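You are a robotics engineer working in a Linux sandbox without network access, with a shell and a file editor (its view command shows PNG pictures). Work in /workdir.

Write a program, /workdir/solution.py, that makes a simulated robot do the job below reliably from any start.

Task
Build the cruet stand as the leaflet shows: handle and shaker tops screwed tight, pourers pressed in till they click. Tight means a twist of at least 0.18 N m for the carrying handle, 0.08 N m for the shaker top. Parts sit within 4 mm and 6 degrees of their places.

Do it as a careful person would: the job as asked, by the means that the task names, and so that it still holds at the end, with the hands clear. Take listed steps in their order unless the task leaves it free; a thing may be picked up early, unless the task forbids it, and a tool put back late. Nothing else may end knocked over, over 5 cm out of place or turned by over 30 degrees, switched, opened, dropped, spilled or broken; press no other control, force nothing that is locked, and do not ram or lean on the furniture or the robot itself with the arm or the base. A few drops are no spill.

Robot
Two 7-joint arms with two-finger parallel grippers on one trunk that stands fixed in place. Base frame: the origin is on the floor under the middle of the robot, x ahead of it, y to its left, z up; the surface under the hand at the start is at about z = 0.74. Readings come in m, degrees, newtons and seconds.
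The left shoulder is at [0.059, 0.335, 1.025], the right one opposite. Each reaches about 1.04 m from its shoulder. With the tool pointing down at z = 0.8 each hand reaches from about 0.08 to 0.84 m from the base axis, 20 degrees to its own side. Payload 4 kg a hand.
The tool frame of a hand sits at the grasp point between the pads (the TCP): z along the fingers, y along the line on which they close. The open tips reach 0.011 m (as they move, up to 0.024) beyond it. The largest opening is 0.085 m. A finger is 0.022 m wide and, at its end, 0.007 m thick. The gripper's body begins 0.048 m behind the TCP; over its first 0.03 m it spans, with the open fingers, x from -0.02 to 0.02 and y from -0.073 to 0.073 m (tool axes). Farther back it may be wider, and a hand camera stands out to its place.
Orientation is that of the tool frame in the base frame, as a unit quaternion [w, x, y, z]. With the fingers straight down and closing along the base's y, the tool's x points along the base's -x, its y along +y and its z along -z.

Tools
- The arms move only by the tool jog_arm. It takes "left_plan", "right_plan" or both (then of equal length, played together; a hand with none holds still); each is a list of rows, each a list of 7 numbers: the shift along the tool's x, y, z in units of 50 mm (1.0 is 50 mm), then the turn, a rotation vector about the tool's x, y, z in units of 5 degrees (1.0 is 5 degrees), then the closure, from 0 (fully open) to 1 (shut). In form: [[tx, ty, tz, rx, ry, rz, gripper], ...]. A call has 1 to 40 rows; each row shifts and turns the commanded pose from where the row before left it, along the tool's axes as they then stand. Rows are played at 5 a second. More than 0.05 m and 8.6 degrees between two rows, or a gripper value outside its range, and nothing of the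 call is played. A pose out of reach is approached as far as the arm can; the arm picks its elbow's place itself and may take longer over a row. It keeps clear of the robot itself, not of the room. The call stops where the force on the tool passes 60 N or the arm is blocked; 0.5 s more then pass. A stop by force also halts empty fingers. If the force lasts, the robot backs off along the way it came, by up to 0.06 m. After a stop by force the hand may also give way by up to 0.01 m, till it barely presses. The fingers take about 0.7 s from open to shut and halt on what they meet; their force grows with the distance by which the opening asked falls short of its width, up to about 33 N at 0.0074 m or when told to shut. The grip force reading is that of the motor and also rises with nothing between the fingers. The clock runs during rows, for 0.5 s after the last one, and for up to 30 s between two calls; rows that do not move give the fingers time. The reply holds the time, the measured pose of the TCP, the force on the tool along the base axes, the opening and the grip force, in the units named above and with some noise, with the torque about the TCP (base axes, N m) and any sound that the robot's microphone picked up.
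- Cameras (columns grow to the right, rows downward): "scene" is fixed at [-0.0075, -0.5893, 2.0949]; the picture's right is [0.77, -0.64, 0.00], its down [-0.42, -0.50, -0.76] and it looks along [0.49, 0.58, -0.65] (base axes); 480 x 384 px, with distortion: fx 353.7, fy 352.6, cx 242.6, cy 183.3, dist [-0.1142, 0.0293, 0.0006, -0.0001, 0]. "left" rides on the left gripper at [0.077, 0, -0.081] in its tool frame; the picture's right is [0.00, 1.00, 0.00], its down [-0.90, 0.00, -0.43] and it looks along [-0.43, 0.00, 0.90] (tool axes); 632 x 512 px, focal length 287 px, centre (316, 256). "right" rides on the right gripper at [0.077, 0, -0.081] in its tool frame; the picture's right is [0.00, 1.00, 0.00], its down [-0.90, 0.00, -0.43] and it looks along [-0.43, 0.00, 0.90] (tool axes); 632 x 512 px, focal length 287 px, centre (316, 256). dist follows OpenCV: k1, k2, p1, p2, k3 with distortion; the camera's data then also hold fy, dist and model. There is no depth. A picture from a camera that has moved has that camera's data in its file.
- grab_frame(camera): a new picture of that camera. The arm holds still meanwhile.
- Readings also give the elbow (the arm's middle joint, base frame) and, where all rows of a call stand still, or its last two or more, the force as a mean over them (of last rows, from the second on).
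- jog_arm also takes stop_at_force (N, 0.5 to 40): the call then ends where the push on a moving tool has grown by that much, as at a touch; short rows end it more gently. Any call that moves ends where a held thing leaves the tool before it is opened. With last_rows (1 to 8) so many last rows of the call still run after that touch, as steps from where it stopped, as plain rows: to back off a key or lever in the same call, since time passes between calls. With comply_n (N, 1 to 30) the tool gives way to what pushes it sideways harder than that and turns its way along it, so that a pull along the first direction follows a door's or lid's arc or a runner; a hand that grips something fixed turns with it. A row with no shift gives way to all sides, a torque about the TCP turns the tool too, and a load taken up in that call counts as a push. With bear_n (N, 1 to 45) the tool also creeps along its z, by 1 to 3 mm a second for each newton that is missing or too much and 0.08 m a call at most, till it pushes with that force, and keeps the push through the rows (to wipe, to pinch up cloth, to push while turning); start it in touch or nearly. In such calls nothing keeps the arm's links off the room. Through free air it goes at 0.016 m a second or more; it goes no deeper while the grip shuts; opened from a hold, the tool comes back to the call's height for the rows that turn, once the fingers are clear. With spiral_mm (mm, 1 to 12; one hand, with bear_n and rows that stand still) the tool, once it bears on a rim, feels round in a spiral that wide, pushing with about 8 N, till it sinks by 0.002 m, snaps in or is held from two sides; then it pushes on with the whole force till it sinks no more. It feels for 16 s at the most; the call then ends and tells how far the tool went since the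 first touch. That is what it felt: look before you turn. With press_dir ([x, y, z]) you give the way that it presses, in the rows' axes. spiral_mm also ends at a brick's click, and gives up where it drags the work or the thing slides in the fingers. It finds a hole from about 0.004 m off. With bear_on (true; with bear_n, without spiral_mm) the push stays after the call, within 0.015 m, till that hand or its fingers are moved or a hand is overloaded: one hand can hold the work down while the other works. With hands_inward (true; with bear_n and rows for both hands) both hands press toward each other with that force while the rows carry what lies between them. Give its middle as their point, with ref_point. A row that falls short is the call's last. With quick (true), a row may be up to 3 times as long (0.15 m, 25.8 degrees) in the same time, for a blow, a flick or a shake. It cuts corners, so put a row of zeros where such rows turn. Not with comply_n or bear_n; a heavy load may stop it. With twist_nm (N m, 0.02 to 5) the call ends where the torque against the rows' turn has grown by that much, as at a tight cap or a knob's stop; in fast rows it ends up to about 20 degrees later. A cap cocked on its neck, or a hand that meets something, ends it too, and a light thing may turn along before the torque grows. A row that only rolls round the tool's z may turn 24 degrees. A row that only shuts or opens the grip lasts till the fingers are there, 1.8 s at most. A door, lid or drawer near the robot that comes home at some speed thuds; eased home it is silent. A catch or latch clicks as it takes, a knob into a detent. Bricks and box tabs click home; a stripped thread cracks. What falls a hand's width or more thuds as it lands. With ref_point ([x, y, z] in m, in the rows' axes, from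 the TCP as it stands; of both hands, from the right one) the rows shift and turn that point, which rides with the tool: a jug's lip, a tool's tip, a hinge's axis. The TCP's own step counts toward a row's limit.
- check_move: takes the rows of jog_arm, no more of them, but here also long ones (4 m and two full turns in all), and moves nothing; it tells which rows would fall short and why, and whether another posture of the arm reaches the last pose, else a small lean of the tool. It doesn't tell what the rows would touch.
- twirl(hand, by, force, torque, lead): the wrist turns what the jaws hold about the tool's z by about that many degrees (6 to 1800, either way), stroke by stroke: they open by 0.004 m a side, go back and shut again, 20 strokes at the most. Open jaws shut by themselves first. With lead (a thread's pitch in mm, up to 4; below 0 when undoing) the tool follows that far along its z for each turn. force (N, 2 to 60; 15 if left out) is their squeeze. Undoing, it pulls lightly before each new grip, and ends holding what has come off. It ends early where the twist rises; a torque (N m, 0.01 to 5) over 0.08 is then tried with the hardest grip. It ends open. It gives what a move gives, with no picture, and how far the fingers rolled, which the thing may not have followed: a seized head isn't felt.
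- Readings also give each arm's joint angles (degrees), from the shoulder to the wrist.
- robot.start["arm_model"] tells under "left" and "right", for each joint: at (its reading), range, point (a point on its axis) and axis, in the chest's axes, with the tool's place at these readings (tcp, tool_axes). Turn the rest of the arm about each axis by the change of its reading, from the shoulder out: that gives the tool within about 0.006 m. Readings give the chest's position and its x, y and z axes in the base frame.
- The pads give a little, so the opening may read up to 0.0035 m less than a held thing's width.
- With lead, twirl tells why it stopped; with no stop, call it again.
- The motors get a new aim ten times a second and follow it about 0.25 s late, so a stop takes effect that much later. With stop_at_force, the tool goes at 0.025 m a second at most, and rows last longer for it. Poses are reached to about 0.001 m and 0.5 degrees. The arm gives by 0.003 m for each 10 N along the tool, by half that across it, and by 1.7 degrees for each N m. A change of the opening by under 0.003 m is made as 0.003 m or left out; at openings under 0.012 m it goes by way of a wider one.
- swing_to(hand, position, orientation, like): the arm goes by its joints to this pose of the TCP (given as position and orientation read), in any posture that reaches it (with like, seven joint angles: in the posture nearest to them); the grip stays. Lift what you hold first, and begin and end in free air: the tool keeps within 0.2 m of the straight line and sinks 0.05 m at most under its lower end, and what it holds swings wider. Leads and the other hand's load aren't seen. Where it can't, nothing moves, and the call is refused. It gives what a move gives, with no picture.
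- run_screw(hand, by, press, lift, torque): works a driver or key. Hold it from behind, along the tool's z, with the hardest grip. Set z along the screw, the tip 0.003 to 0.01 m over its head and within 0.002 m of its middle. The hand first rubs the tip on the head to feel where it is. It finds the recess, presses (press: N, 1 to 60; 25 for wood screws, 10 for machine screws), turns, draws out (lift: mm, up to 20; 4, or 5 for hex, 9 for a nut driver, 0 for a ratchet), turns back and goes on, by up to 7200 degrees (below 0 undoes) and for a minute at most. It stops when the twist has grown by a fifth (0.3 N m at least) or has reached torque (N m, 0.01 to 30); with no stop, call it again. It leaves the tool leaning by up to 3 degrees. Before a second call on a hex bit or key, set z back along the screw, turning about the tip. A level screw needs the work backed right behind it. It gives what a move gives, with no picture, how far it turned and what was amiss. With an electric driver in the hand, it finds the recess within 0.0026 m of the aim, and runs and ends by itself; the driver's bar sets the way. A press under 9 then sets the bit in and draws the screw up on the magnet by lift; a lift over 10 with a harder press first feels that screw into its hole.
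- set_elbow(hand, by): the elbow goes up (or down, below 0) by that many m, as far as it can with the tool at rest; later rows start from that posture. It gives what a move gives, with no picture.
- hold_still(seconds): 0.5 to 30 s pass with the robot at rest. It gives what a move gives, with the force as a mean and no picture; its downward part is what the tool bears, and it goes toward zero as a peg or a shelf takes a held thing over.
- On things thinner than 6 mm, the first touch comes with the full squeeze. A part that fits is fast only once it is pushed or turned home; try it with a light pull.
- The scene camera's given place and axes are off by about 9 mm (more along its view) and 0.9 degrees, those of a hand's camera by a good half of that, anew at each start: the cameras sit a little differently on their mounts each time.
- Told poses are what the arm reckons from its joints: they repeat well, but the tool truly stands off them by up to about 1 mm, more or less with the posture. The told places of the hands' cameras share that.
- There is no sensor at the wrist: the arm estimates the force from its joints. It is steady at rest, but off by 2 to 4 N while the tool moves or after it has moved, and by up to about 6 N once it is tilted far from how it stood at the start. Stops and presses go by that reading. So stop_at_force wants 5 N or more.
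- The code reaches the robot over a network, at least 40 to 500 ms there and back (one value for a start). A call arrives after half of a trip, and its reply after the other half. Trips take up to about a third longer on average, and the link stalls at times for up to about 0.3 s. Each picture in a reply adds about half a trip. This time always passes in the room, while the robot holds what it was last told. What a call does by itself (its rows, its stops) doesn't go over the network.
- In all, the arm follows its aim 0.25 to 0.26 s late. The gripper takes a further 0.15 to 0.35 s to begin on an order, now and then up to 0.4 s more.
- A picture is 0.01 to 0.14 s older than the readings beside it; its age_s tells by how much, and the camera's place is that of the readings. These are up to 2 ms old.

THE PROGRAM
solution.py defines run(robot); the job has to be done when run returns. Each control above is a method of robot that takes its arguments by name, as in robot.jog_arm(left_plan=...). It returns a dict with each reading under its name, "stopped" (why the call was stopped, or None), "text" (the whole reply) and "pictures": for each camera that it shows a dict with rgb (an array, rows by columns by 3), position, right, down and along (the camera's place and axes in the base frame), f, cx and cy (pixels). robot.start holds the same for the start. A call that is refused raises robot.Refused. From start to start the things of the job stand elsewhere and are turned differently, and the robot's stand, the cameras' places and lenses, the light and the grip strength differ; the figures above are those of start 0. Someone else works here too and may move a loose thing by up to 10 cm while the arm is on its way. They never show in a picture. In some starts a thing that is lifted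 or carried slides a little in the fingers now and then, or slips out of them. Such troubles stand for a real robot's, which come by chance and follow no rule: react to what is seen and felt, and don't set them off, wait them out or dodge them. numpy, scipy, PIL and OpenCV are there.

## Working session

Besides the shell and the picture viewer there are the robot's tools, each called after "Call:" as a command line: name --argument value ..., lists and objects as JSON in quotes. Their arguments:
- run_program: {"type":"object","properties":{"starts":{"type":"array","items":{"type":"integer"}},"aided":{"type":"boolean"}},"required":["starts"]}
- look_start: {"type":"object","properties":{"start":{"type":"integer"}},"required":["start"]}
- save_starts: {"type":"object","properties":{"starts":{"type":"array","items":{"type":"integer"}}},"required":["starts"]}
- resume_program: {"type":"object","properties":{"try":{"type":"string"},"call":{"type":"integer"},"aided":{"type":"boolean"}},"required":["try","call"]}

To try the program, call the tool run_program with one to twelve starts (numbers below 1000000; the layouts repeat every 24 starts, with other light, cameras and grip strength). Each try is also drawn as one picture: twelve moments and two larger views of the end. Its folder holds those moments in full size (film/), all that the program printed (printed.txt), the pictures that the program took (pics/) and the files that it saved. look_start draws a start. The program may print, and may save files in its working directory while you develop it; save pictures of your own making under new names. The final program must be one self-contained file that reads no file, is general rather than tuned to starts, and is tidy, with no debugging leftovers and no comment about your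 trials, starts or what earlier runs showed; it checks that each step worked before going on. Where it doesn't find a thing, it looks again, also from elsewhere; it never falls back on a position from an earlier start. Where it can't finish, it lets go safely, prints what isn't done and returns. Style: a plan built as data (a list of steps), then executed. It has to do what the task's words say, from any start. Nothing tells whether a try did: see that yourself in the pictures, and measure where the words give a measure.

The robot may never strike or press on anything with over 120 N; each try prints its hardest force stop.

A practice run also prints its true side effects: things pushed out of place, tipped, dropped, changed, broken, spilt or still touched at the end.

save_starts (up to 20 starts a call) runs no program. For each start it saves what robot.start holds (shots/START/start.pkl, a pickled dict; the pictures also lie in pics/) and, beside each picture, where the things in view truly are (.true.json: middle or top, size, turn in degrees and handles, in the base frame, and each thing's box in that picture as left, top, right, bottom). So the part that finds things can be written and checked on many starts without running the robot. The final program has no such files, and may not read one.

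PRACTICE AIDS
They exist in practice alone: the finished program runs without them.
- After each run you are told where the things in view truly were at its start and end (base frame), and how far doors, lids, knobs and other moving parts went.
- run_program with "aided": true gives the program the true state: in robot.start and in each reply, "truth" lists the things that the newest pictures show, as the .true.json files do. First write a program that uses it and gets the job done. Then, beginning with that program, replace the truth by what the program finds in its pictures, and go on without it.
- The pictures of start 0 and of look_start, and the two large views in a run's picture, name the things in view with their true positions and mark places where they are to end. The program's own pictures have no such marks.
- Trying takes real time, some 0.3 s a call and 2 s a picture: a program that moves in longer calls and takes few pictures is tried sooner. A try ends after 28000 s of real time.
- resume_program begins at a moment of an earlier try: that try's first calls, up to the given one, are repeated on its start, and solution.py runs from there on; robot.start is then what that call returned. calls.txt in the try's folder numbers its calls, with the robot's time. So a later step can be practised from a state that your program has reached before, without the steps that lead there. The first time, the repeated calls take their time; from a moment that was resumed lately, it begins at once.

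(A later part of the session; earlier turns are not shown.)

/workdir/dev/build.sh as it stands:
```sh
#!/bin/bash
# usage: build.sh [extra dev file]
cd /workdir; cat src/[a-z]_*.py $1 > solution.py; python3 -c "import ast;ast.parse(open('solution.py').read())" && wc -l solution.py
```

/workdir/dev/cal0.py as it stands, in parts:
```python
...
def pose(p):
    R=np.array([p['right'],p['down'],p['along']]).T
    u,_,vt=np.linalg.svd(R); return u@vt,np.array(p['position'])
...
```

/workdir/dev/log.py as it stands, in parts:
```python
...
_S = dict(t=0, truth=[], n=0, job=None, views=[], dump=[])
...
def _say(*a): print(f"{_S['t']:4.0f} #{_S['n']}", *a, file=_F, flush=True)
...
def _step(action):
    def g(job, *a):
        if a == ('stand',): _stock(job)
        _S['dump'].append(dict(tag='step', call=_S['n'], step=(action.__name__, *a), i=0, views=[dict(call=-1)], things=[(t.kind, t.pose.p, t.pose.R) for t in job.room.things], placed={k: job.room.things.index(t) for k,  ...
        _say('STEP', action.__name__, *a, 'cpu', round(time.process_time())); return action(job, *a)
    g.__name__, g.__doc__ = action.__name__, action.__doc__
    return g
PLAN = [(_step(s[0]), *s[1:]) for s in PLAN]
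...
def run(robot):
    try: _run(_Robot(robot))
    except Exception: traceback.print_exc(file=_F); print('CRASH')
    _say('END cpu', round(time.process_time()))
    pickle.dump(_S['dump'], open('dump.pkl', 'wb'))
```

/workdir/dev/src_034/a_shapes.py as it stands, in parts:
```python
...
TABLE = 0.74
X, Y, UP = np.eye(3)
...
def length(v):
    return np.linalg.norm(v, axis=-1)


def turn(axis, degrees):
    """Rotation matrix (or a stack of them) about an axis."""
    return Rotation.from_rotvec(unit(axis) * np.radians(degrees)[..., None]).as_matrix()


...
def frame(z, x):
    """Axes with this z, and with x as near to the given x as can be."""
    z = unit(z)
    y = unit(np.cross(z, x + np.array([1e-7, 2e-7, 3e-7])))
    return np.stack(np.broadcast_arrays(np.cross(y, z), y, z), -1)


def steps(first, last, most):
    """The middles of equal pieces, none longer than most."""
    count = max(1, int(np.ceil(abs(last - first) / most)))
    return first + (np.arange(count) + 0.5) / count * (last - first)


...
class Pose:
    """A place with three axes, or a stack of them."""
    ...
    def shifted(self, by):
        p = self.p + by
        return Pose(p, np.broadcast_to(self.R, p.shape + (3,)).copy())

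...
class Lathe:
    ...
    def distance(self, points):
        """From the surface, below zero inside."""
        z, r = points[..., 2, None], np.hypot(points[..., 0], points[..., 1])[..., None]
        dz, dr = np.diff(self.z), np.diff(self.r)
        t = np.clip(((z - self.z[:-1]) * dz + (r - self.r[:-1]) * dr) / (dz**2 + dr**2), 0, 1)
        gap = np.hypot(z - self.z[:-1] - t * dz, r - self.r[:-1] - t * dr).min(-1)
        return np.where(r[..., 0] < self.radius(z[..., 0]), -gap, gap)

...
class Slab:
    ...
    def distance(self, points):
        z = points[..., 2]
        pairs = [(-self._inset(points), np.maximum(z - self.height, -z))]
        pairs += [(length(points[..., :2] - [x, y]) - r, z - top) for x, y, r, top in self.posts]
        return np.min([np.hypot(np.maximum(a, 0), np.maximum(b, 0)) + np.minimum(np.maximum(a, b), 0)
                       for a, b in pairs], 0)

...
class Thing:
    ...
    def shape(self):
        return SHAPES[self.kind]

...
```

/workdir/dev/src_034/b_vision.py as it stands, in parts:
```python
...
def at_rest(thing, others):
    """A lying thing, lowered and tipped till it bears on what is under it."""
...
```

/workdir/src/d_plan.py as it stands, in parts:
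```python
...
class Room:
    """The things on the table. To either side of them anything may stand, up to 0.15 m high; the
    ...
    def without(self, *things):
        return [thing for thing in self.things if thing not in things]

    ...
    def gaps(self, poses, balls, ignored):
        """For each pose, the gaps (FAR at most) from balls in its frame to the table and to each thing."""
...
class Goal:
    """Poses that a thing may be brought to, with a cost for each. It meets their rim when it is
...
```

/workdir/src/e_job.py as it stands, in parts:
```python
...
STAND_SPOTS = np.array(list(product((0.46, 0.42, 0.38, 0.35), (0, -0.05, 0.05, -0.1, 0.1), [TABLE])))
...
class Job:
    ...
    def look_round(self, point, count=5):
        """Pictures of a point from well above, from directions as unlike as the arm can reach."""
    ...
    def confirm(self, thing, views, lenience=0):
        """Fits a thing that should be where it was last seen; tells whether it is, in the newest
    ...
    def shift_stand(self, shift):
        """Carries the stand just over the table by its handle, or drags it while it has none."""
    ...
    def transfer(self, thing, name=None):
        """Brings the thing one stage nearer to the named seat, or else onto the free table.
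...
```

```bash
cd /workdir && cat > dev/force.py <<'E'


# ======== practice-only: set up awkward states
_rng = np.random.default_rng()
def _to(job, thing, poses):
    global table_goals
    keep = table_goals
    table_goals = lambda room, arms, th: [Goal(poses, np.zeros(len(poses)))] + keep(room, arms, th)[-1:]
    try:
        for _ in range(4):
            job.transfer(thing)
            if min(length(thing.pose.p - p.p) for p in poses) < 0.01: return True
    finally: table_goals = keep
def _far(job, _):
    shifts = [s for s in STAND_SPOTS[[3, 4, 8, 9, 18, 19, 15]] - job.placed['stand'].pose.p if length(s) > 0.04]
    loose = Room(job.room.without(*job.placed.values())); st = job.placed['stand']
    rim = np.c_[st.shape.skirt[:, :3], 0 * st.shape.skirt[:, 0]]
    shifts = [s for s in shifts if loose.gaps(st.pose.shifted(np.outer(steps(0, 1.1, .1), s) + .01 * UP), rim, None)[:, 1:].min() > .008]
    if shifts: job.shift_stand(shifts[_rng.integers(len(shifts))])
def _against(job, kind):
    th, st = job.loose(kind), job.placed['stand']
    if kind + 'done' in _S: return
    _S[kind + 'done'] = 1
    side = -1 if st.pose.p[1] > 0.02 else 1 if st.pose.p[1] < -0.02 else _rng.choice([-1, 1])
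    c = np.r_[st.pose.p[:2] + [_rng.uniform(-.04, .04), side * (st.shape.half[0] + 0.075)], TABLE + th.shape.r.max()]
    poses = [at_rest(Thing(kind, Pose(c - a * th.shape.belly[2], frame(a, UP))), []).pose for a in (X, -X)]
    _say('  laid', _to(job, th, poses))
    job.confirm(th, job.look_round(th.middle, 3))
    gap = st.distance(th.pose @ th.shape.around).min()
    job.shift_stand(side * Y * (gap + 0.001))
    job.confirm(th, job.look_round(th.middle, 3))
    _say('  gap now', st.distance(th.pose @ th.shape.around).min() * 1e3)
def _flip(job, kind):
    if 'flip' in _S: return
    _S['flip'] = 1
    th = job.loose(kind)
    _say('  flipped', _to(job, th, [Pose(np.array([x, y, TABLE + th.shape.height]), turn(X, 180.)) for x in (.47, .33) for y in (.27, -.27)]))
    th.pose = Pose(np.r_[th.pose.p[:2], th.pose.p[2]], th.pose.R)
def _at(action, name, hook, arg):
    i = next(i for i, s in enumerate(PLAN) if s[0].__name__ == action and s[1] == name)
    PLAN.insert(i, (_step(hook), arg))
_at('set_in', 'handle', _far, 'stand2')
_at('set_in', 'vinegar pourer', _against, 'pourer')
_at('set_in', 'pepper top', _flip, 'top')
_at('set_in', 'pepper top', _far, 'stand3')
E
sed -i "s/    except Exception: traceback.print_exc(file=_F); print('CRASH')/    except Exception: traceback.print_exc(file=_F); print('CRASH')/" dev/log.py
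dev/build.sh "dev/log.py dev/force.py"; grep -n "class Slab" -A32 src/a_shapes.py | head -60; grep -n "def at_rest" -A22 src/*.py; cat dev/show.sh
```

```text
2008 solution.py
196:class Slab:
197-    """A plate with holes (x, y, radius) and posts (x, y, radius, top), in mm."""
198-
199-    def __init__(self, size, paint, holes=(), posts=()):
200-        self.half, self.height = np.array(size[:2]) / 2 * MM, size[2] * MM
201-        self.middle, self.reach = self.height * UP, length(self.half)
202-        self.holes, self.posts = np.reshape(holes, (-1, 3)) * MM, np.reshape(posts, (-1, 4)) * MM
203-        a, b = self.half
204-        edges = [(x, side * b, self.height, 1, 0) for side in (-1, 1) for x in steps(-a, a, 6 * MM)]
205-        edges += [(side * a, y, self.height, 0, 1) for side in (-1, 1) for y in steps(-b, b, 6 * MM)]
206-        self.skirt = np.c_[edges, np.zeros(len(edges))] * [1, 1, 0, 1, 1, 1]
207-        for x, y, r, z in [(*hole, self.height) for hole in self.holes] + list(self.posts):
208-            edges += [(x + r * np.cos(t), y + r * np.sin(t), z, -np.sin(t), np.cos(t))
209-                      for t in steps(0, 2 * np.pi, 3 * MM / r)]
210-        self.edges = np.c_[edges, np.zeros(len(edges))]
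211-        top = np.array([(x, y, self.height) for x in steps(-a, a, 8 * MM) for y in steps(-b, b, 8 * MM)])
212-        self.top = top[self._inset(top) > 3 * MM]
213-        self.around = np.vstack([top, self.edges[:, :3], self.skirt[:, :3]])
214-        self.paint = PAINTS[paint].index
215-
216-    def _inset(self, points):
217-        """How far the points lie within the plate's face."""
218-        beyond = abs(points[..., :2]) - self.half
219-        inset = -length(np.maximum(beyond, 0)) - np.minimum(beyond.max(-1), 0)
220-        for x, y, r in self.holes:
221-            inset = np.minimum(inset, length(points[..., :2] - [x, y]) - r)
222-        return inset
223-
224-    def distance(self, points):
225-        z = points[..., 2]
226-        pairs = [(-self._inset(points), np.maximum(z - self.height, -z))]
227-        pairs += [(length(points[..., :2] - [x, y]) - r, z - top) for x, y, r, top in self.posts]
228-        return np.min([np.hypot(np.maximum(a, 0), np.maximum(b, 0)) + np.minimum(np.maximum(a, b), 0)
src/b_vision.py:406:def at_rest(thing, others):
src/b_vision.py-407-    """A lying thing, lowered and tipped till it bears on what is under it."""
src/b_vision.py-408-    stations = steps(0, thing.shape.height, 2 * MM)
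src/b_vision.py-409-    radii = thing.shape.radius(stations)
src/b_vision.py-410-    balance = np.average(stations, weights=radii**2)
src/b_vision.py-411-    level, centre = unit(thing.pose.z * [1, 1, 0]), thing.pose @ (balance * UP)
src/b_vision.py-412-    tips = np.arcsin(thing.pose.z[2]) + np.radians(steps(-8, 8, 0.4))[:, None]
src/b_vision.py-413-    along = (stations - balance) * np.cos(tips) + radii * np.sin(tips)
src/b_vision.py-414-    below = radii * np.cos(tips) - (stations - balance) * np.sin(tips)
src/b_vision.py-415-    heights = (floor_under(centre + along[..., None] * level, others) + below).max(1)
src/b_vision.py-416-    axis = level * np.cos(tips[heights.argmin()]) + UP * np.sin(tips[heights.argmin()])
src/b_vision.py-417-    return Thing(thing.kind, Pose(np.r_[centre[:2], heights.min()] - balance * axis, frame(axis, thing.pose.R[:, 0])))
src/b_vision.py-418-
src/b_vision.py-419-
src/b_vision.py-420-def right_way_round(thing, views, others):
src/b_vision.py-421-    """The thing, or the same end for end where the two look alike. Of a lying thing, the edges
src/b_vision.py-422-    in which they differ count most."""
src/b_vision.py-423-    if not thing.lies and thing.kind != "top":
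src/b_vision.py-424-        return thing
src/b_vision.py-425-    flip = Pose(2 * (thing.shape.belly if thing.lies else thing.shape.middle), turn(X, 180))
src/b_vision.py-426-    fits = [judge(Thing(thing.kind, pose), views, others) for pose in (thing.pose, thing.pose @ flip)]
src/b_vision.py-427-    views, marks = best_views(thing, views, others), []
src/b_vision.py-428-    for (mark, fit), (_, rival) in zip(fits, fits[::-1]):
#!/bin/bash
d=/workdir/runs/$1_start$2
f=$d/log.txt; [ -f $f ] || f=$d/printed.txt
grep -v '^ *\.$' $f | grep -v '^  File\|^    [a-z~^]\|^      *[~^]' | sed -e "s/jog_arm //; s/{'stop_at_force': \([0-9]*\)}/f\1/; s/  */ /g; s/\[ /[/g; s/ \]/]/g" | cut -c1-${W:-200}
```

Call:
run_program --starts '[300,301,302,303]' --aided true

```text
start 300: the program ran to its end; ended at 3040 s after 1575 calls; force stops 0; side effects: none; picture: runs/035_start300/film.png
truly, at the start (base frame, m): cruet stand middle [0.65, -0.02, 0.774], turned -91.0 degrees; holed rail middle [0.645, 0.23, 0.774], turned -90.0 degrees; green oil cruet middle [0.895, -0.348, 0.762], turned -94.0 degrees; brown vinegar cruet middle [0.778, -0.205, 0.806], turned -90.0 degrees; white salt shaker middle [0.7, -0.315, 0.783], turned -90.0 degrees; black pepper shaker middle [0.719, -0.191, 0.783], turned -129.0 degrees; blue toothpick pot middle [0.677, -0.248, 0.783], turned -123.0 degrees; carrying handle middle [0.743, 0.201, 0.772], turned -107.0 degrees; pourer middle [0.755, 0.29, 0.772], turned -90.0 degrees; pourer middle [0.559, 0.104, 0.75], turned 58.0 degrees; shaker top middle [0.649, -0.166, 0.758], turned 134.0 degrees; shaker top middle [0.64, -0.301, 0.758], turned 175.0 degrees; red drying board middle [0.7, 0.23, 0.756], turned -90.0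 degrees; white cruet board middle [0.7, -0.25, 0.745], turned -90.0 degrees
truly, at the end (base frame, m): cruet stand middle [0.349, -0.098, 0.774], turned 176.0 degrees; holed rail middle [0.349, -0.098, 0.788], turned 176.0 degrees; green oil cruet middle [0.395, -0.128, 0.812], turned -38.0 degrees; brown vinegar cruet middle [0.299, -0.121, 0.811], turned -104.0 degrees; white salt shaker middle [0.404, -0.07, 0.791], turned 111.0 degrees; black pepper shaker middle [0.3, -0.061, 0.789], turned -159.0 degrees; blue toothpick pot middle [0.677, -0.248, 0.783], turned -123.0 degrees; carrying handle middle [0.346, -0.125, 0.855], turned -72.0 degrees; pourer middle [0.394, -0.13, 0.882], turned -60.0 degrees; pourer middle [0.298, -0.123, 0.881], turned -46.0 degrees; shaker top middle [0.415, 0.241, 0.755], turned 178.0 degrees; shaker top middle [0.404, -0.071, 0.824], turned -29.0 degrees
pepper top: no way to get at the top
pepper top: the left arm finds no clear way
pepper top: no way to get at the top
pepper top: no way to get at the top
pepper top: no way to get at the top
Not done: set in (pepper top), screw top (pepper top), set in (toothpick pot)

start 301: the program ran to its end; ended at 2004 s after 1165 calls; force stops 0; side effects: none; picture: runs/035_start301/film.png
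truly, at the start (base frame, m): cruet stand middle [0.592, -0.029, 0.774], turned 108.0 degrees; holed rail middle [0.595, 0.23, 0.774], turned -90.0 degrees; green oil cruet middle [0.757, -0.284, 0.806], turned 32.0 degrees; brown vinegar cruet middle [0.767, -0.156, 0.806], turned -64.0 degrees; white salt shaker middle [0.662, -0.32, 0.783], turned 65.0 degrees; black pepper shaker middle [0.682, -0.175, 0.783], turned -149.0 degrees; blue toothpick pot middle [0.624, -0.228, 0.783], turned -148.0 degrees; carrying handle middle [0.686, 0.258, 0.772], turned -100.0 degrees; pourer middle [0.638, 0.119, 0.75], turned 83.0 degrees; pourer middle [0.7, 0.122, 0.75], turned 65.0 degrees; shaker top middle [0.567, -0.198, 0.758], turned 117.0 degrees; shaker top middle [0.591, -0.295, 0.758], turned -8.0 degrees; white cruet board middle [0.648, -0.252, 0.745], turned -91.0 degrees; red drying board middle [0.65, 0.23, 0.756], turned -90.0 degrees; blue saucer middle [0.57, -0.6, 0.758], turned -90.0 degrees
truly, at the end (base frame, m): cruet stand middle [0.422, -0.101, 0.774], turned 177.0 degrees; holed rail middle [0.422, -0.101, 0.788], turned 176.0 degrees; green oil cruet middle [0.469, -0.13, 0.812], turned -85.0 degrees; brown vinegar cruet middle [0.374, -0.125, 0.812], turned -126.0 degrees; white salt shaker middle [0.476, -0.071, 0.789], turned -93.0 degrees; black pepper shaker middle [0.373, -0.065, 0.789], turned 111.0 degrees; blue toothpick pot middle [0.424, -0.065, 0.789], turned -148.0 degrees; carrying handle middle [0.421, -0.127, 0.855], turned -120.0 degrees; pourer middle [0.469, -0.13, 0.882], turned -134.0 degrees; pourer middle [0.374, -0.125, 0.882], turned 1.0 degrees; shaker top middle [0.476, -0.071, 0.823], turned -88.0 degrees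; shaker top middle [0.373, -0.065, 0.823], turned 39.0 degrees; white cruet board middle [0.648, -0.252, 0.745], turned -91.0 degrees; blue saucer middle [0.57, -0.6, 0.758], turned -90.0 degrees
pourer: the pourer is never where it was seen
top: it slipped from the fingers
pepper top: the fingers did not close on it
The cruet stand is built.

start 302: the program ran to its end; ended at 2471 s after 1375 calls; force stops 0; side effects: none; picture: runs/035_start302/film.png
truly, at the start (base frame, m): cruet stand middle [0.69, -0.066, 0.774], turned -138.0 degrees; holed rail middle [0.595, 0.18, 0.774], turned -90.0 degrees; green oil cruet middle [0.74, -0.367, 0.806], turned 46.0 degrees; brown vinegar cruet middle [0.829, -0.326, 0.762], turned 89.0 degrees; white salt shaker middle [0.639, -0.387, 0.783], turned 56.0 degrees; black pepper shaker middle [0.617, -0.206, 0.783], turned 160.0 degrees; blue toothpick pot middle [0.602, -0.281, 0.783], turned 140.0 degrees; carrying handle middle [0.761, 0.07, 0.754], turned -58.0 degrees; pourer middle [0.641, 0.075, 0.75], turned 90.0 degrees; pourer middle [0.705, 0.18, 0.772], turned -90.0 degrees; shaker top middle [0.556, -0.22, 0.758], turned 55.0 degrees; shaker top middle [0.555, -0.341, 0.758], turned -89.0 degrees; red drying board middle [0.65, 0.18, 0.756], turned -90.0 degrees; white cruet board middle [0.63, -0.3, 0.745], turned -89.0 degrees; cruet stand leaflet middle [0.918, 0.025, 0.873], turned -92.0 degrees
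truly, at the end (base frame, m): cruet stand middle [0.348, -0.005, 0.774], turned 179.0 degrees; holed rail middle [0.347, -0.005, 0.788], turned 179.0 degrees; green oil cruet middle [0.395, -0.032, 0.812], turned 33.0 degrees; brown vinegar cruet middle [0.299, -0.03, 0.812], turned -81.0 degrees; white salt shaker middle [0.399, 0.027, 0.789], turned 123.0 degrees; black pepper shaker middle [0.297, 0.027, 0.789], turned 24.0 degrees; blue toothpick pot middle [0.347, 0.031, 0.789], turned -70.0 degrees; carrying handle middle [0.347, -0.031, 0.855], turned 22.0 degrees; pourer middle [0.299, -0.03, 0.882], turned 117.0 degrees; pourer middle [0.395, -0.032, 0.882], turned -93.0 degrees; shaker top middle [0.297, 0.027, 0.823], turned 16.0 degrees; shaker top middle [0.399, 0.027, 0.823], turned 8.0 degrees; white cruet board middle [0.63, -0.3, 0.745], turned -89.0 degrees
top: the top is never where it was seen
The cruet stand is built.

start 303: the program ran to its end; ended at 6234 s after 3061 calls; force stops 0; side effects: none; picture: runs/035_start303/film.png
truly, at the start (base frame, m): cruet stand middle [0.598, 0.038, 0.774], turned -23.0 degrees; holed rail middle [0.545, 0.28, 0.774], turned -90.0 degrees; green oil cruet middle [0.797, -0.274, 0.762], turned 96.0 degrees; brown vinegar cruet middle [0.678, -0.155, 0.806], turned -90.0 degrees; white salt shaker middle [0.568, -0.294, 0.783], turned 134.0 degrees; black pepper shaker middle [0.618, -0.112, 0.783], turned 5.0 degrees; blue toothpick pot middle [0.638, -0.229, 0.783], turned 1.0 degrees; carrying handle middle [0.651, 0.256, 0.772], turned 69.0 degrees; pourer middle [0.655, 0.34, 0.772], turned -90.0 degrees; pourer middle [0.521, 0.168, 0.75], turned 88.0 degrees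; shaker top middle [0.582, -0.226, 0.758], turned -62.0 degrees; shaker top middle [0.513, -0.223, 0.758], turned 169.0 degrees; red drying board middle [0.6, 0.28, 0.756], turned -90.0 degrees; white cruet board middle [0.6, -0.2, 0.745], turned -90.0 degrees; cruet stand leaflet middle [0.866, 0.152, 0.873], turned -93.0 degrees; blue saucer middle [0.52, -0.55, 0.758], turned -90.0 degrees
truly, at the end (base frame, m): cruet stand middle [0.352, -0.1, 0.774], turned 179.0 degrees; holed rail middle [0.352, -0.1, 0.788], turned 179.0 degrees; green oil cruet middle [0.399, -0.128, 0.812], turned -177.0 degrees; brown vinegar cruet middle [0.302, -0.125, 0.812], turned -46.0 degrees; white salt shaker middle [0.405, -0.069, 0.789], turned -114.0 degrees; black pepper shaker middle [0.299, -0.066, 0.789], turned 94.0 degrees; blue toothpick pot middle [0.638, -0.229, 0.783], turned 2.0 degrees; carrying handle middle [0.351, -0.126, 0.855], turned 31.0 degrees; pourer middle [0.399, -0.128, 0.882], turned -94.0 degrees; pourer middle [0.302, -0.125, 0.882], turned -8.0 degrees; shaker top middle [0.351, -0.321, 0.755], turned -178.0 degrees; shaker top middle [0.405, -0.069, 0.823], turned -76.0 degrees; blue saucer middle [0.52, -0.55, 0.758], turned -90.0 degrees; white cruet board middle [0.6, -0.2, 0.745], turned -90.0 degrees; glass holder middle [0.64, -0.547, 0.775], turned -90.0 degrees; red drying board middle [0.6, 0.28, 0.756], turned -90.0 degrees
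top: no way to get at the top
pepper top: no way to get at the top
pepper top: the fingers did not close on it
pepper top: the top is never where it was seen
pepper top: no way to get at the top
pepper top: no way to get at the top
Not done: set in (pepper top), screw top (pepper top), set in (toothpick pot)
```

```bash
cd /workdir && for s in 300 301 302 303; do echo "=== $s"; W=150 dev/show.sh 035 $s | grep -n "SHIFT\|shifted\|OBSTACLE\|made room\|laid\|gap now\|flipped\|TROUBLE\|REFUSED\|STEP _\|Traceback\|Error" | head -40; done
```

```text
=== 300
22: 236 #120 STEP _far stand2 cpu 49
23: 236 #120 SHIFT [3.2 -100.1 0.1]
28: 314 #157 shifted [421.7 -93. 783.1] err [0.7 -1. -0.9] tilt 0/0 dyaw 0.0
100: 888 #442 STEP _against pourer cpu 67
107: 923 #470 laid True
109: 946 #483 SHIFT [0. 86.2 0.]
115:1010 #522 shifted [424. -7.9 783.3] err [1. -0.9 -0.7] tilt 0/0 dyaw 0.2
117:1046 #538 gap now 4.322207279827017
119:1046 #538 OBSTACLE pourer
120:1046 #538 SHIFT [-4. -42.1 0.7]
126:1123 #579 shifted [421.4 -50.3 783.4] err [1.4 -0.3 -0.6] tilt 0/0 dyaw -0.5
127:1123 #579 made room True
220:1614 #916 STEP _flip top cpu 86
233:1712 #975 flipped True
234:1712 #975 STEP _far stand3 cpu 89
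235:1712 #975 SHIFT [-71.7 -49.5 0.6]
241:1762 #1008 shifted [350. -99.5 784.] err [1. -1.5 -0.] tilt 0/1 dyaw -0.6
243:1762 #1008 OBSTACLE top
244:1762 #1008 made room False
245:1762 #1008 TROUBLE no way to get at the top
263:1916 #1093 TROUBLE the left arm finds no clear way
264:1917 #1094 TROUBLE the left arm finds no clear way
270:2273 #1255 OBSTACLE top
271:2273 #1255 made room False
272:2273 #1255 TROUBLE no way to get at the top
276:2651 #1414 OBSTACLE top
277:2651 #1414 made room False
278:2651 #1414 TROUBLE no way to get at the top
282:3018 #1571 OBSTACLE top
283:3018 #1571 made room False
284:3018 #1571 TROUBLE no way to get at the top
=== 301
20: 230 #112 STEP _far stand2 cpu 49
21: 230 #112 SHIFT [-70.3 0.7 0.1]
26: 284 #144 shifted [351.7 0.9 783.7] err [0.7 -1.1 -0.3] tilt 0/0 dyaw -0.3
100: 851 #428 STEP _against pourer cpu 66
106: 911 #464 TROUBLE the pourer is never where it was seen
107: 914 #465 STEP _against pourer cpu 69
204:1418 #808 STEP _flip top cpu 80
208:1451 #827 TROUBLE it slipped from the fingers
209:1453 #828 STEP _flip top cpu 81
210:1453 #828 STEP _far stand3 cpu 81
211:1453 #828 SHIFT [67.1 -101.8 0.6]
219:1532 #874 shifted [421.6 -101.4 783.9] err [-0.4 -0.4 -0.1] tilt 0/0 dyaw 0.1
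223:1556 #888 TROUBLE the fingers did not close on it
=== 302
22: 254 #120 STEP _far stand2 cpu 49
23: 254 #120 SHIFT [-69.5 99.5 0.1]
29: 314 #153 shifted [351.7 95.3 783.2] err [-1.3 0.3 -0.8] tilt 0/0 dyaw 0.0
109: 924 #445 STEP _against pourer cpu 68
119:1002 #487 laid True
121:1042 #503 SHIFT [-0. -84.7 -0.]
128:1109 #541 shifted [354.6 8. 783.7] err [-0.4 0. -0.3] tilt 0/0 dyaw 0.2
130:1148 #558 gap now -1.0822408690859127
132:1148 #558 OBSTACLE pourer
133:1148 #558 SHIFT [-4.6 42. 0.3]
139:1216 #594 shifted [350.8 49.3 783.7] err [-1.2 0.3 -0.3] tilt 0/0 dyaw -0.5
140:1216 #594 made room True
233:1723 #922 STEP _flip top cpu 88
245:1836 #989 TROUBLE the top is never where it was seen
246:1839 #990 STEP _flip top cpu 95
247:1839 #990 STEP _far stand3 cpu 95
248:1839 #990 SHIFT [-1.1 -48.8 0.4]
255:1910 #1028 shifted [346.4 -5. 784.1] err [-0.6 0. 0.1] tilt 0/0 dyaw 0.4
=== 303
21: 241 #115 STEP _far stand2 cpu 49
22: 241 #115 SHIFT [-68.5 -101. 0.]
27: 322 #152 shifted [352.9 -90.1 783.4] err [-0.1 -0.1 -0.6] tilt 0/0 dyaw -0.1
89: 804 #384 STEP _against pourer cpu 64
99: 866 #426 laid True
101: 889 #439 SHIFT [0. 85.5 0.]
108: 960 #480 shifted [352.6 -6.1 783.6] err [-0.4 -0.1 -0.4] tilt 0/0 dyaw 0.2
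110: 998 #496 gap now 0.8331995781011847
112: 998 #496 OBSTACLE pourer
113: 998 #496 SHIFT [-2.6 -43.9 0.4]
120:1080 #537 shifted [350.5 -49.2 783.5] err [0.5 -0.2 -0.5] tilt 0/0 dyaw -0.5
121:1080 #537 made room True
214:1556 #869 STEP _flip top cpu 85
234:2370 #1270 OBSTACLE top
235:2370 #1270 made room False
236:2370 #1270 TROUBLE no way to get at the top
237:2379 #1271 STEP _flip top cpu 206
238:2379 #1271 STEP _far stand3 cpu 206
239:2379 #1271 SHIFT [-0.7 -50.4 0.7]
246:2726 #1445 shifted [351.6 -100.4 783.7] err [-0.4 -0.4 -0.3] tilt 0/0 dyaw -0.2
248:2726 #1445 OBSTACLE top
249:2726 #1445 made room False
250:2726 #1445 TROUBLE no way to get at the top
266:3982 #2037 TROUBLE the fingers did not close on it
279:5205 #2583 TROUBLE the top is never where it was seen
287:5916 #2914 OBSTACLE top
288:5916 #2914 made room False
289:5916 #2914 TROUBLE no way to get at the top
293:6217 #3057 OBSTACLE top
294:6217 #3057 made room False
295:6217 #3057 TROUBLE no way to get at the top
```

```bash
cd /workdir && W=170 dev/show.sh 035 300 | sed -n '/STEP _flip/,$p' | grep -v "^ *[0-9]* #[0-9]* [lr] " | head -70
```

```text
1614 #916 STEP _flip top cpu 86
1638 #926 confirm top [924, 926] True [1.05, 1.05, 0.91, 1.05, 0.83] moved [0.2 0.8 0.] err [0.9 -0.4 -0.2] tilt 0/0
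1638 #926 way top right w30/40 a45 lean 45 cost 9.4 -> L [350. -328.5 755.]
1660 #938 in hand top 938 [0.55, 1.27] moved [-0.1 1.2 1.6] 0 err [0.8 0.9 0.] tilt 90/89
1660 #938 aim [350.1 -303.7 767.3]
1682 #955 confirm top [953, 955] True [0.94, 0.94, 0.94, 0.94, 0.89, 0.95, 0.66] moved [0.7 0.3 -0.9] err [-1.5 1.4 -0.] tilt 90/90
1682 #955 way top right w30/40 a135 lean 45 cost 3.6 -> L [470. -270. 757.]
1703 #968 in hand top 968 [1.09, 1.38] moved [-0.8 -1.3 -0.9] 0 err [0.7 -1.6 -3.4] tilt 180/179
1703 #968 aim [477.7 -256.6 766.9]
1712 #975 flipped True
1712 #975 STEP _far stand3 cpu 89
1712 #975 SHIFT [-71.7 -49.5 0.6]
1721 #981 confirm handle [979, 981] True [1.09, 1.09, 1.05] moved [0.2 -1.7 -0.] err [0.5 -0.4 -0.1] tilt 0/0
1721 #981 way handle right w30/40 a0 lean 0 cost 0.2 -> None None
1731 #989 JOINTS [35. 25. -1. 98. 1. 57. -55.] [36. 26. 0. 98. 0. 57. -55.] [417.2 -77.4 923.2] [0. 0.5]
1740 #993 SEARCH rail [350. -100. 792.]
1762 #1008 found [350. -99.5 792.] [-0. -0. 1.]
1762 #1008 shifted [350. -99.5 784.] err [1. -1.5 -0.] tilt 0/1 dyaw -0.6
1762 #1008 STEP set_in pepper top cpu 92
1762 #1008 OBSTACLE top
1762 #1008 made room False
1762 #1008 TROUBLE no way to get at the top
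1762 #1008 STEP set_in pepper top cpu 93
1762 #1008 SEARCH top [470. -270. 746.]
1800 #1024 found [470.5 -270. 748.2] [-0. 0. -1.]
1810 #1031 confirm top [1029, 1031] True [1.08, 1.08, 0.91, 1.08, 1.08] moved [-0.4 0.7 0.] err [0.1 -1.3 -0.8] tilt 180/180
1810 #1031 way top right w30/40 a135 lean 45 cost 9.5 -> L [420. -328.5 755.]
1828 #1043 in hand top 1043 [0.78, 0.79] moved [-0. -0.1 -0.] 0 err [-0.4 0.1 -2.5] tilt 90/91
1828 #1043 aim [420. -337.4 769.]
1856 #1058 confirm top [1056, 1058] True [0.89, 0.89, 0.92, 0.93, 0.99, 0.88, 0.64] moved [-0.4 0.1 1.6] err [0. 0.2 0.] tilt 90/90
1856 #1058 way top right w30/40 a90 lean 0 cost 7.8 -> L [420. 248.5 755.]
1874 #1070 in hand top 1070 [1.48, 1.5] moved [-0. 0.1 -0.1] 0 err [1.4 -0.2 0.3] tilt 90/90
1874 #1070 aim [420. 236.4 774.8]
1908 #1087 confirm top [1085, 1087] True [0.69, 1.11, 0.67, 1.1, 1.07, 1.09, 0.83] moved [-3.3 1.9 0.1] err [-0.6 1. -0.] tilt 90/90
1908 #1087 way top left w30/40 a45 lean 45 cost 6.7 -> U [350. 240. 740.]
1916 #1093 TROUBLE the left arm finds no clear way
1917 #1094 TROUBLE the left arm finds no clear way
1926 #1099 STEP set_in pepper top cpu 99
1926 #1099 SEARCH top [416.3 242.1 754.]
2273 #1255 found [574. -534.9 748.5] [-0. 0. 1.]
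2273 #1255 OBSTACLE top
2273 #1255 made room False
2273 #1255 TROUBLE no way to get at the top
2273 #1255 STEP set_in pepper top cpu 149
2273 #1255 SEARCH top [574. -534.9 748.5]
2651 #1414 found [572.8 -540.5 748.5] [0. 0. 1.]
2651 #1414 OBSTACLE top
2651 #1414 made room False
2651 #1414 TROUBLE no way to get at the top
2659 #1415 STEP set_in pepper top cpu 196
2659 #1415 SEARCH top [572.8 -540.5 748.5]
3018 #1571 found [572.8 -540.1 748.5] [0. 0. 1.]
3018 #1571 OBSTACLE top
3018 #1571 made room False
3018 #1571 TROUBLE no way to get at the top
3040 #1575 END cpu 239
```

```bash
cd /workdir && for s in 303 302 301; do echo "=== $s"; W=150 dev/show.sh 035 $s | sed -n '/STEP _flip/,/STEP screw_top pepper/p' | grep -v "^ *[0-9]* #[0-9]* [lr] " | head -52; done; echo; W=150 dev/show.sh 035 301 | sed -n '100,107p'
```

```text
=== 303
1556 #869 STEP _flip top cpu 85
1580 #879 confirm top [877, 879] True [1.31, 1.31, 1.39, 1.32, 0.99] moved [-0.2 -0.8 0.] err [-0.1 -0.9 -1.] tilt 0/0
1580 #879 way top right w30/40 a45 lean 45 cost 9.2 -> L [420. -328.5 755.]
1601 #891 in hand top 891 [1.23, 1.46] moved [0. -0. 0.4] 0 err [-0.2 1.4 -0.6] tilt 90/93
1601 #891 aim [420. -302.5 768.5]
1617 #905 confirm top [903, 905] True [0.92, 0.93, 0.76, 0.77, 0.67, 0.93, 0.57] moved [3.8 -2. 0.6] err [0.2 0.8 0.] tilt 90/90
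1617 #905 way top right w30/40 a75 lean 15 cost 7.7 -> L [350. -328.5 755.]
1628 #915 in hand top 915 [0.74, 0.85] moved [-0. -0.1 0.1] 0 err [-0.2 0.2 -0.3] tilt 90/90
1628 #915 aim [350. -311.3 773.9]
1646 #928 confirm top [926, 928] True [1.02, 1.02, 1.03, 1.0, 1.04, 1.02, 0.95] moved [0. 12.6 2.1] err [0.6 -3.7 2.3] tilt 87/90
1658 #936 confirm top [934, 936] False [0.68, 0.69, 0.63, 0.61] moved [0. 0. 0.] err [0.6 -3.7 2.3] tilt 87/90
1658 #936 SEARCH top [350.6 -323.7 757.3]
2022 #1104 found [353. -327.7 748.6] [-0. -0. -1.]
2036 #1110 confirm top [1108, 1110] False [-0.05, 0.5] moved [0. 0. 0.] err [3. -7.7 -6.4] tilt 180/90
2036 #1110 SEARCH top [353. -327.7 748.6]
2370 #1270 found [473.5 -486.4 748.5] [-0. 0. 1.]
2370 #1270 OBSTACLE top
2370 #1270 made room False
2370 #1270 TROUBLE no way to get at the top
2379 #1271 STEP _flip top cpu 206
2379 #1271 STEP _far stand3 cpu 206
2379 #1271 SHIFT [-0.7 -50.4 0.7]
2379 #1271 SEARCH top [473.5 -486.4 748.5]
2668 #1412 found [471.1 -486.1 748.5] [0. -0. 1.]
2680 #1418 confirm handle [1416, 1418] True [1.27, 1.27, 1.25] moved [-0.4 -0.5 0.] err [-0.3 -0.3 -0.1] tilt 0/0
2680 #1418 way handle right w30/40 a0 lean 0 cost 0.2 -> None None
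2698 #1429 SEARCH rail [350. -100. 792.]
2726 #1445 found [351.6 -100.4 791.7] [-0. 0. 1.]
2726 #1445 shifted [351.6 -100.4 783.7] err [-0.4 -0.4 -0.3] tilt 0/0 dyaw -0.2
2726 #1445 STEP set_in pepper top cpu 241
2726 #1445 OBSTACLE top
2726 #1445 made room False
2726 #1445 TROUBLE no way to get at the top
2730 #1446 STEP set_in pepper top cpu 241
2730 #1446 SEARCH top [471.1 -486.1 748.5]
3020 #1588 found [351.1 -320.4 748.4] [0. -0. 1.]
3033 #1594 confirm top [1592, 1594] False [0.6, 0.6] moved [0. 0. 0.] err [1.1 -0.4 -6.6] tilt 0/90
3033 #1594 SEARCH top [351.1 -320.4 748.4]
3413 #1763 found [353.4 -327.6 748.6] [0. -0. -1.]
3438 #1773 confirm top [1771, 1773] False [0.52, 0.61] moved [0. 0. 0.] err [3.4 -7.6 -6.4] tilt 180/90
3438 #1773 SEARCH top [353.4 -327.6 748.6]
3637 #1866 found [352.7 -328.7 748.6] [-0. -0. 1.]
3648 #1872 confirm top [1870, 1872] False [0.03, 0.46] moved [0. 0. 0.] err [2.7 -8.7 -6.4] tilt 0/90
3648 #1872 SEARCH top [352.7 -328.7 748.6]
3931 #2011 found [353.1 -327.3 748.6] [0. -0. -1.]
3954 #2021 confirm top [2019, 2021] True [0.5, 0.61, 0.67, 0.6, 0.6] moved [-2.8 6.9 -17.] err [0.3 -0.4 -6.4] tilt 0/90
3973 #2030 confirm top [2028, 2030] True [0.55, 0.6, 0.47, 0.56, 0.52] moved [-1.3 -1.3 0.] err [-1.1 -1.7 -6.4] tilt 0/90
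3973 #2030 way top right w30/40 a10 lean 10 cost 2.1 -> pepper top [300.3 -66.4 819.2]
3982 #2037 TROUBLE the fingers did not close on it
3985 #2039 STEP set_in pepper top cpu 396
3985 #2039 SEARCH top [348.9 -321.7 748.6]
4345 #2202 found [350.4 -329.6 748.5] [-0. 0. -1.]
=== 302
1723 #922 STEP _flip top cpu 88
1740 #930 confirm top [928, 930] True [1.1, 1.1, 1.21, 1.1, 0.8] moved [1. -1. 0.] err [-0.3 -0.6 -0.9] tilt 0/0
1740 #930 way top right w30/40 a45 lean 45 cost 9.0 -> L [420. -248.5 755.]
1762 #942 in hand top 942 [1.35, 1.48] moved [0.1 0.1 -0.1] 0 err [-0.1 -2.1 0.3] tilt 90/90
1762 #942 aim [419.9 -222.6 769.]
1782 #957 confirm top [955, 957] True [0.96, 1.18, 0.94, 1.2, 1.24, 1.2, 1.0] moved [-4.1 15.9 0.5] err [-0.3 -2.7 0.5] tilt 90/90
1795 #965 confirm top [963, 965] True [0.87, 0.95, 0.92, 0.93, 0.92, 0.92, 1.17] moved [0.2 -14.7 -0.4] err [-0. -0.4 -0.2] tilt 92/90
1809 #973 confirm top [971, 973] True [1.23, 1.03, 1.22, 1.22, 1.24, 1.25, 1.03] moved [-0.3 14.1 0.8] err [-0.3 -3.3 0.9] tilt 90/90
1822 #981 confirm top [979, 981] True [0.95, 0.94, 0.93, 0.93, 0.97, 0.95, 1.12] moved [-0.2 -14. -0.8] err [-0.3 -0.3 -0.1] tilt 91/90
1836 #989 confirm top [987, 989] True [1.22, 1.07, 1.19, 1.18, 1.22, 1.22, 1.0] moved [0. 14.6 0.8] err [-0.5 -2.6 0.9] tilt 90/90
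1836 #989 TROUBLE the top is never where it was seen
1839 #990 STEP _flip top cpu 95
1839 #990 STEP _far stand3 cpu 95
1839 #990 SHIFT [-1.1 -48.8 0.4]
1848 #997 confirm handle [995, 997] True [1.27, 1.27, 1.24] moved [0.4 0.8 -0.] err [-0.9 0. 0.1] tilt 0/0
1848 #997 way handle right w30/40 a0 lean 0 cost 0.4 -> None None
1866 #1008 SEARCH rail [350. 0. 792.]
1910 #1028 found [346.4 -5. 792.1] [0. 0. 1.]
1910 #1028 shifted [346.4 -5. 784.1] err [-0.6 0. 0.1] tilt 0/0 dyaw 0.4
1910 #1028 STEP set_in pepper top cpu 97
1934 #1038 confirm top [1036, 1038] True [1.0, 1.09, 0.98, 0.91, 1.01, 1.0, 1.23] moved [0.2 1.1 -0.8] err [-0.4 -1.5 0.] tilt 90/90
1934 #1038 way top right w30/40 a45 lean 45 cost 6.7 -> U [420. -320. 740.]
1956 #1050 in hand top 1050 [1.28, 1.31] moved [0. 0.1 0.] 0 err [0.2 -0.9 2.1] tilt 0/179
1956 #1050 aim [423.6 -306.6 766.]
1980 #1065 confirm top [1063, 1065] True [1.37, 1.38, 1.24, 1.37, 1.66] moved [-0.2 0.4 17.] err [-0.3 -0.1 -0.5] tilt 180/180
1994 #1072 confirm top [1070, 1072] True [1.79, 1.79, 1.73, 1.79, 1.56] moved [-0.2 -0.1 0.] err [-0.5 -0.2 -0.5] tilt 180/180
1994 #1072 way top right w30/40 a135 lean 45 cost 9.1 -> L [420. -248.5 755.]
2014 #1084 in hand top 1084 [0.61, 0.6] moved [0. 0. -0.] 0 err [0.1 0.5 0.1] tilt 90/90
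2014 #1084 aim [420. -257.5 769.]
2036 #1099 confirm top [1097, 1099] True [1.1, 1.1, 1.08, 1.08, 1.06, 1.1, 0.87] moved [-0.1 -0.4 -0.5] err [-0.3 -0.1 0.] tilt 90/90
2036 #1099 way top right w30/40 a75 lean 15 cost 7.4 -> L [420. -328.5 755.]
2048 #1109 in hand top 1109 [1.48, 1.49] moved [0.1 -0.1 0.1] 0 err [-0.5 0.1 0.4] tilt 90/90
2048 #1109 aim [419.9 -311.3 774.]
2065 #1123 confirm top [1121, 1123] True [1.33, 1.33, 1.32, 1.32, 1.35, 1.33, 0.94] moved [2. -1. 0.] err [0.4 -1. 0.] tilt 90/90
2065 #1123 way top right w30/40 a45 lean 45 cost 6.6 -> U [420. -240. 740.]
2086 #1136 in hand top 1136 [1.41, 1.47] moved [0.1 -0.1 0.1] 0 err [-0.4 0.8 -0.2] tilt 0/0
2086 #1136 aim [426.9 -252. 765.9]
2118 #1152 confirm top [1150, 1152] True [1.09, 1.09, 1.03, 1.09, 0.67] moved [-0.1 -0.3 0.] err [-0.9 0.7 0.5] tilt 0/0
2118 #1152 way top right w30/40 a0 lean 0 cost 1.8 -> pepper top [294.8 28.6 819.6]
2136 #1165 confirm pepper shaker [1163, 1165] True [1.29, 1.29, 1.19] moved [-0.1 0.6 -0.] err [-0.3 0.2 0.] tilt 0/0
2136 #1165 in hand top 1165 [1.64, 1.67] moved [-0.2 -0.5 -0.4] 0 err [-0. 1.1 -0.2] tilt 0/0
2136 #1165 aim [295. 29.7 846.7]
2148 #1175 sits top [1173, 1175] True [1.66, 1.66, 1.66, 1.05] err [-1.3 2.2 0.] tilt 0/0
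2148 #1175 STEP screw_top pepper top cpu 105
=== 301
1418 #808 STEP _flip top cpu 80
1427 #815 confirm top [813, 815] True [1.28, 1.28, 1.29, 1.29, 0.78] moved [3.2 -1.1 0.1] err [3.4 -1.7 -0.4] tilt 0/0
1427 #815 way top right w30/40 a45 lean 45 cost 9.5 -> L [420. -328.5 755.]
1450 #826 JOINTS [35. 46. 2. 110. 43. 58. -150.] [33. 46. 0. 109. 44. 59. -151.] [429.1 -306.3 805.8] [0. 6.9]
1451 #827 TROUBLE it slipped from the fingers
1453 #828 STEP _flip top cpu 81
1453 #828 STEP _far stand3 cpu 81
1453 #828 SHIFT [67.1 -101.8 0.6]
1453 #828 SEARCH top [429.9 -324.1 791.3]
1474 #841 found [510.6 -212. 748.5] [0. -0. 1.]
1489 #848 confirm handle [846, 848] True [1.18, 1.18, 1.17] moved [-0.5 0.4 0.] err [-1.4 0.2 -0.] tilt 0/0
1489 #848 way handle right w30/40 a0 lean 0 cost 0.2 -> None None
1498 #855 JOINTS [46. 23. -1. 101. 1. 56. -80.] [47. 24. 0. 100. 0. 57. -79.] [349.8 -24.8 922.8] [0. 1.]
1509 #859 SEARCH rail [420. -100. 792.]
1532 #874 found [421.6 -101.4 791.9] [-0. 0. 1.]
1532 #874 shifted [421.6 -101.4 783.9] err [-0.4 -0.4 -0.1] tilt 0/0 dyaw 0.1
1532 #874 STEP set_in pepper top cpu 86
1548 #881 confirm top [879, 881] True [0.92, 0.92, 0.98, 0.92, 0.79] moved [1.7 0.4 -0.] err [1.2 4.5 -6.5] tilt 0/90
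1548 #881 way top right w30/40 a10 lean 10 cost 2.6 -> pepper top [371.9 -64.9 819.4]
1556 #888 TROUBLE the fingers did not close on it
1559 #890 STEP set_in pepper top cpu 87
1559 #890 SEARCH top [512.2 -211.5 748.5]
1589 #904 missing pot False [1.36] err [-0.1 -0.1 -1.1] tilt 0/0
1589 #904 found [511. -212.2 755.3] [-0.1 -1. -0.]
1610 #911 confirm top [909, 911] True [1.39, 1.39, 1.37, 1.37, 1.39, 1.38, 0.93] moved [-0.1 0.4 -0.5] err [-0. 0.1 -0.] tilt 90/90
1610 #911 way top right w30/40 a90 lean 1 cost 8.1 -> L [420. 248.5 755.]
1628 #924 in hand top 924 [1.43, 1.52] moved [-0. 0.3 0.2] 0 err [-0.1 0.6 -1.3] tilt 90/88
1628 #924 aim [420. 236.2 774.5]
1674 #943 confirm top [941, 943] True [0.85, 1.23, 0.79, 1.21, 1.14, 1.23, 0.97] moved [7.5 -0.4 1.] err [0.3 0.4 -0.] tilt 90/90
1674 #943 way top left w30/40 a45 lean 45 cost 6.8 -> U [350. 240. 740.]
1697 #956 in hand top 956 [0.76, 0.94] moved [-0. -0. 0.5] 0 err [-0.1 -0. 0.] tilt 0/1
1697 #956 aim [359.9 249.9 765.5]
1722 #971 confirm top [969, 971] True [1.31, 1.31, 1.37, 1.31, 0.94] moved [0.4 -0.6 -0.] err [0.6 -0.8 0.5] tilt 0/0
1722 #971 way top left w30/40 a10 lean 10 cost 2.1 -> pepper top [371.9 -64.9 819.4]
1740 #984 confirm pepper shaker [982, 984] True [1.21, 1.21, 1.02] moved [-0.3 0.2 -0.] err [0.6 -0.8 -0.1] tilt 0/0
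1740 #984 in hand top 984 [1.5, 1.53] moved [0.1 -0.1 -0.] 0 err [0.2 -1.4 -0.2] tilt 0/0
1740 #984 aim [372.4 -61.4 848.9]
1751 #994 sits top [992, 994] True [1.69, 1.7, 1.7, 1.23] err [0.6 -0.8 -0.1] tilt 0/0
1751 #994 STEP screw_top pepper top cpu 94

 851 #428 STEP _against pourer cpu 66
 871 #438 confirm pourer [436, 438] True [1.11, 1.16, 1.01, 0.99, 0.99, 1.1, 0.35] moved [0.5 1.9 3.7] err [0.7 1.4 7.1] tilt 82/90
 875 #443 confirm pourer [441, 443] True [1.12, 1.09, 1.0, 1.0, 0.97, 1.01, 0.25] moved [-1.2 -1.5 -5.3] err [0.8 0.8 5.2] tilt 74/90
 879 #448 confirm pourer [446, 448] True [1.0, 0.98, 0.9, 0.89, 0.8, 0.95, 0.35] moved [-1.8 -0.6 -2.6] err [0.3 1.5 4.1] tilt 71/90
 895 #456 confirm pourer [454, 456] True [0.71, 0.89, 0.65, 0.95, 0.91, 0.98, 0.52] moved [0.7 0.8 -1.] err [-0.4 -1.7 4.7] tilt 67/90
 911 #464 confirm pourer [462, 464] True [0.79, 0.91, 0.98, 0.99, 0.9, 1.08, 0.26] moved [1.2 -0.4 2.1] err [0.5 -0. 3.5] tilt 75/90
 911 #464 TROUBLE the pourer is never where it was seen
 914 #465 STEP _against pourer cpu 69
```

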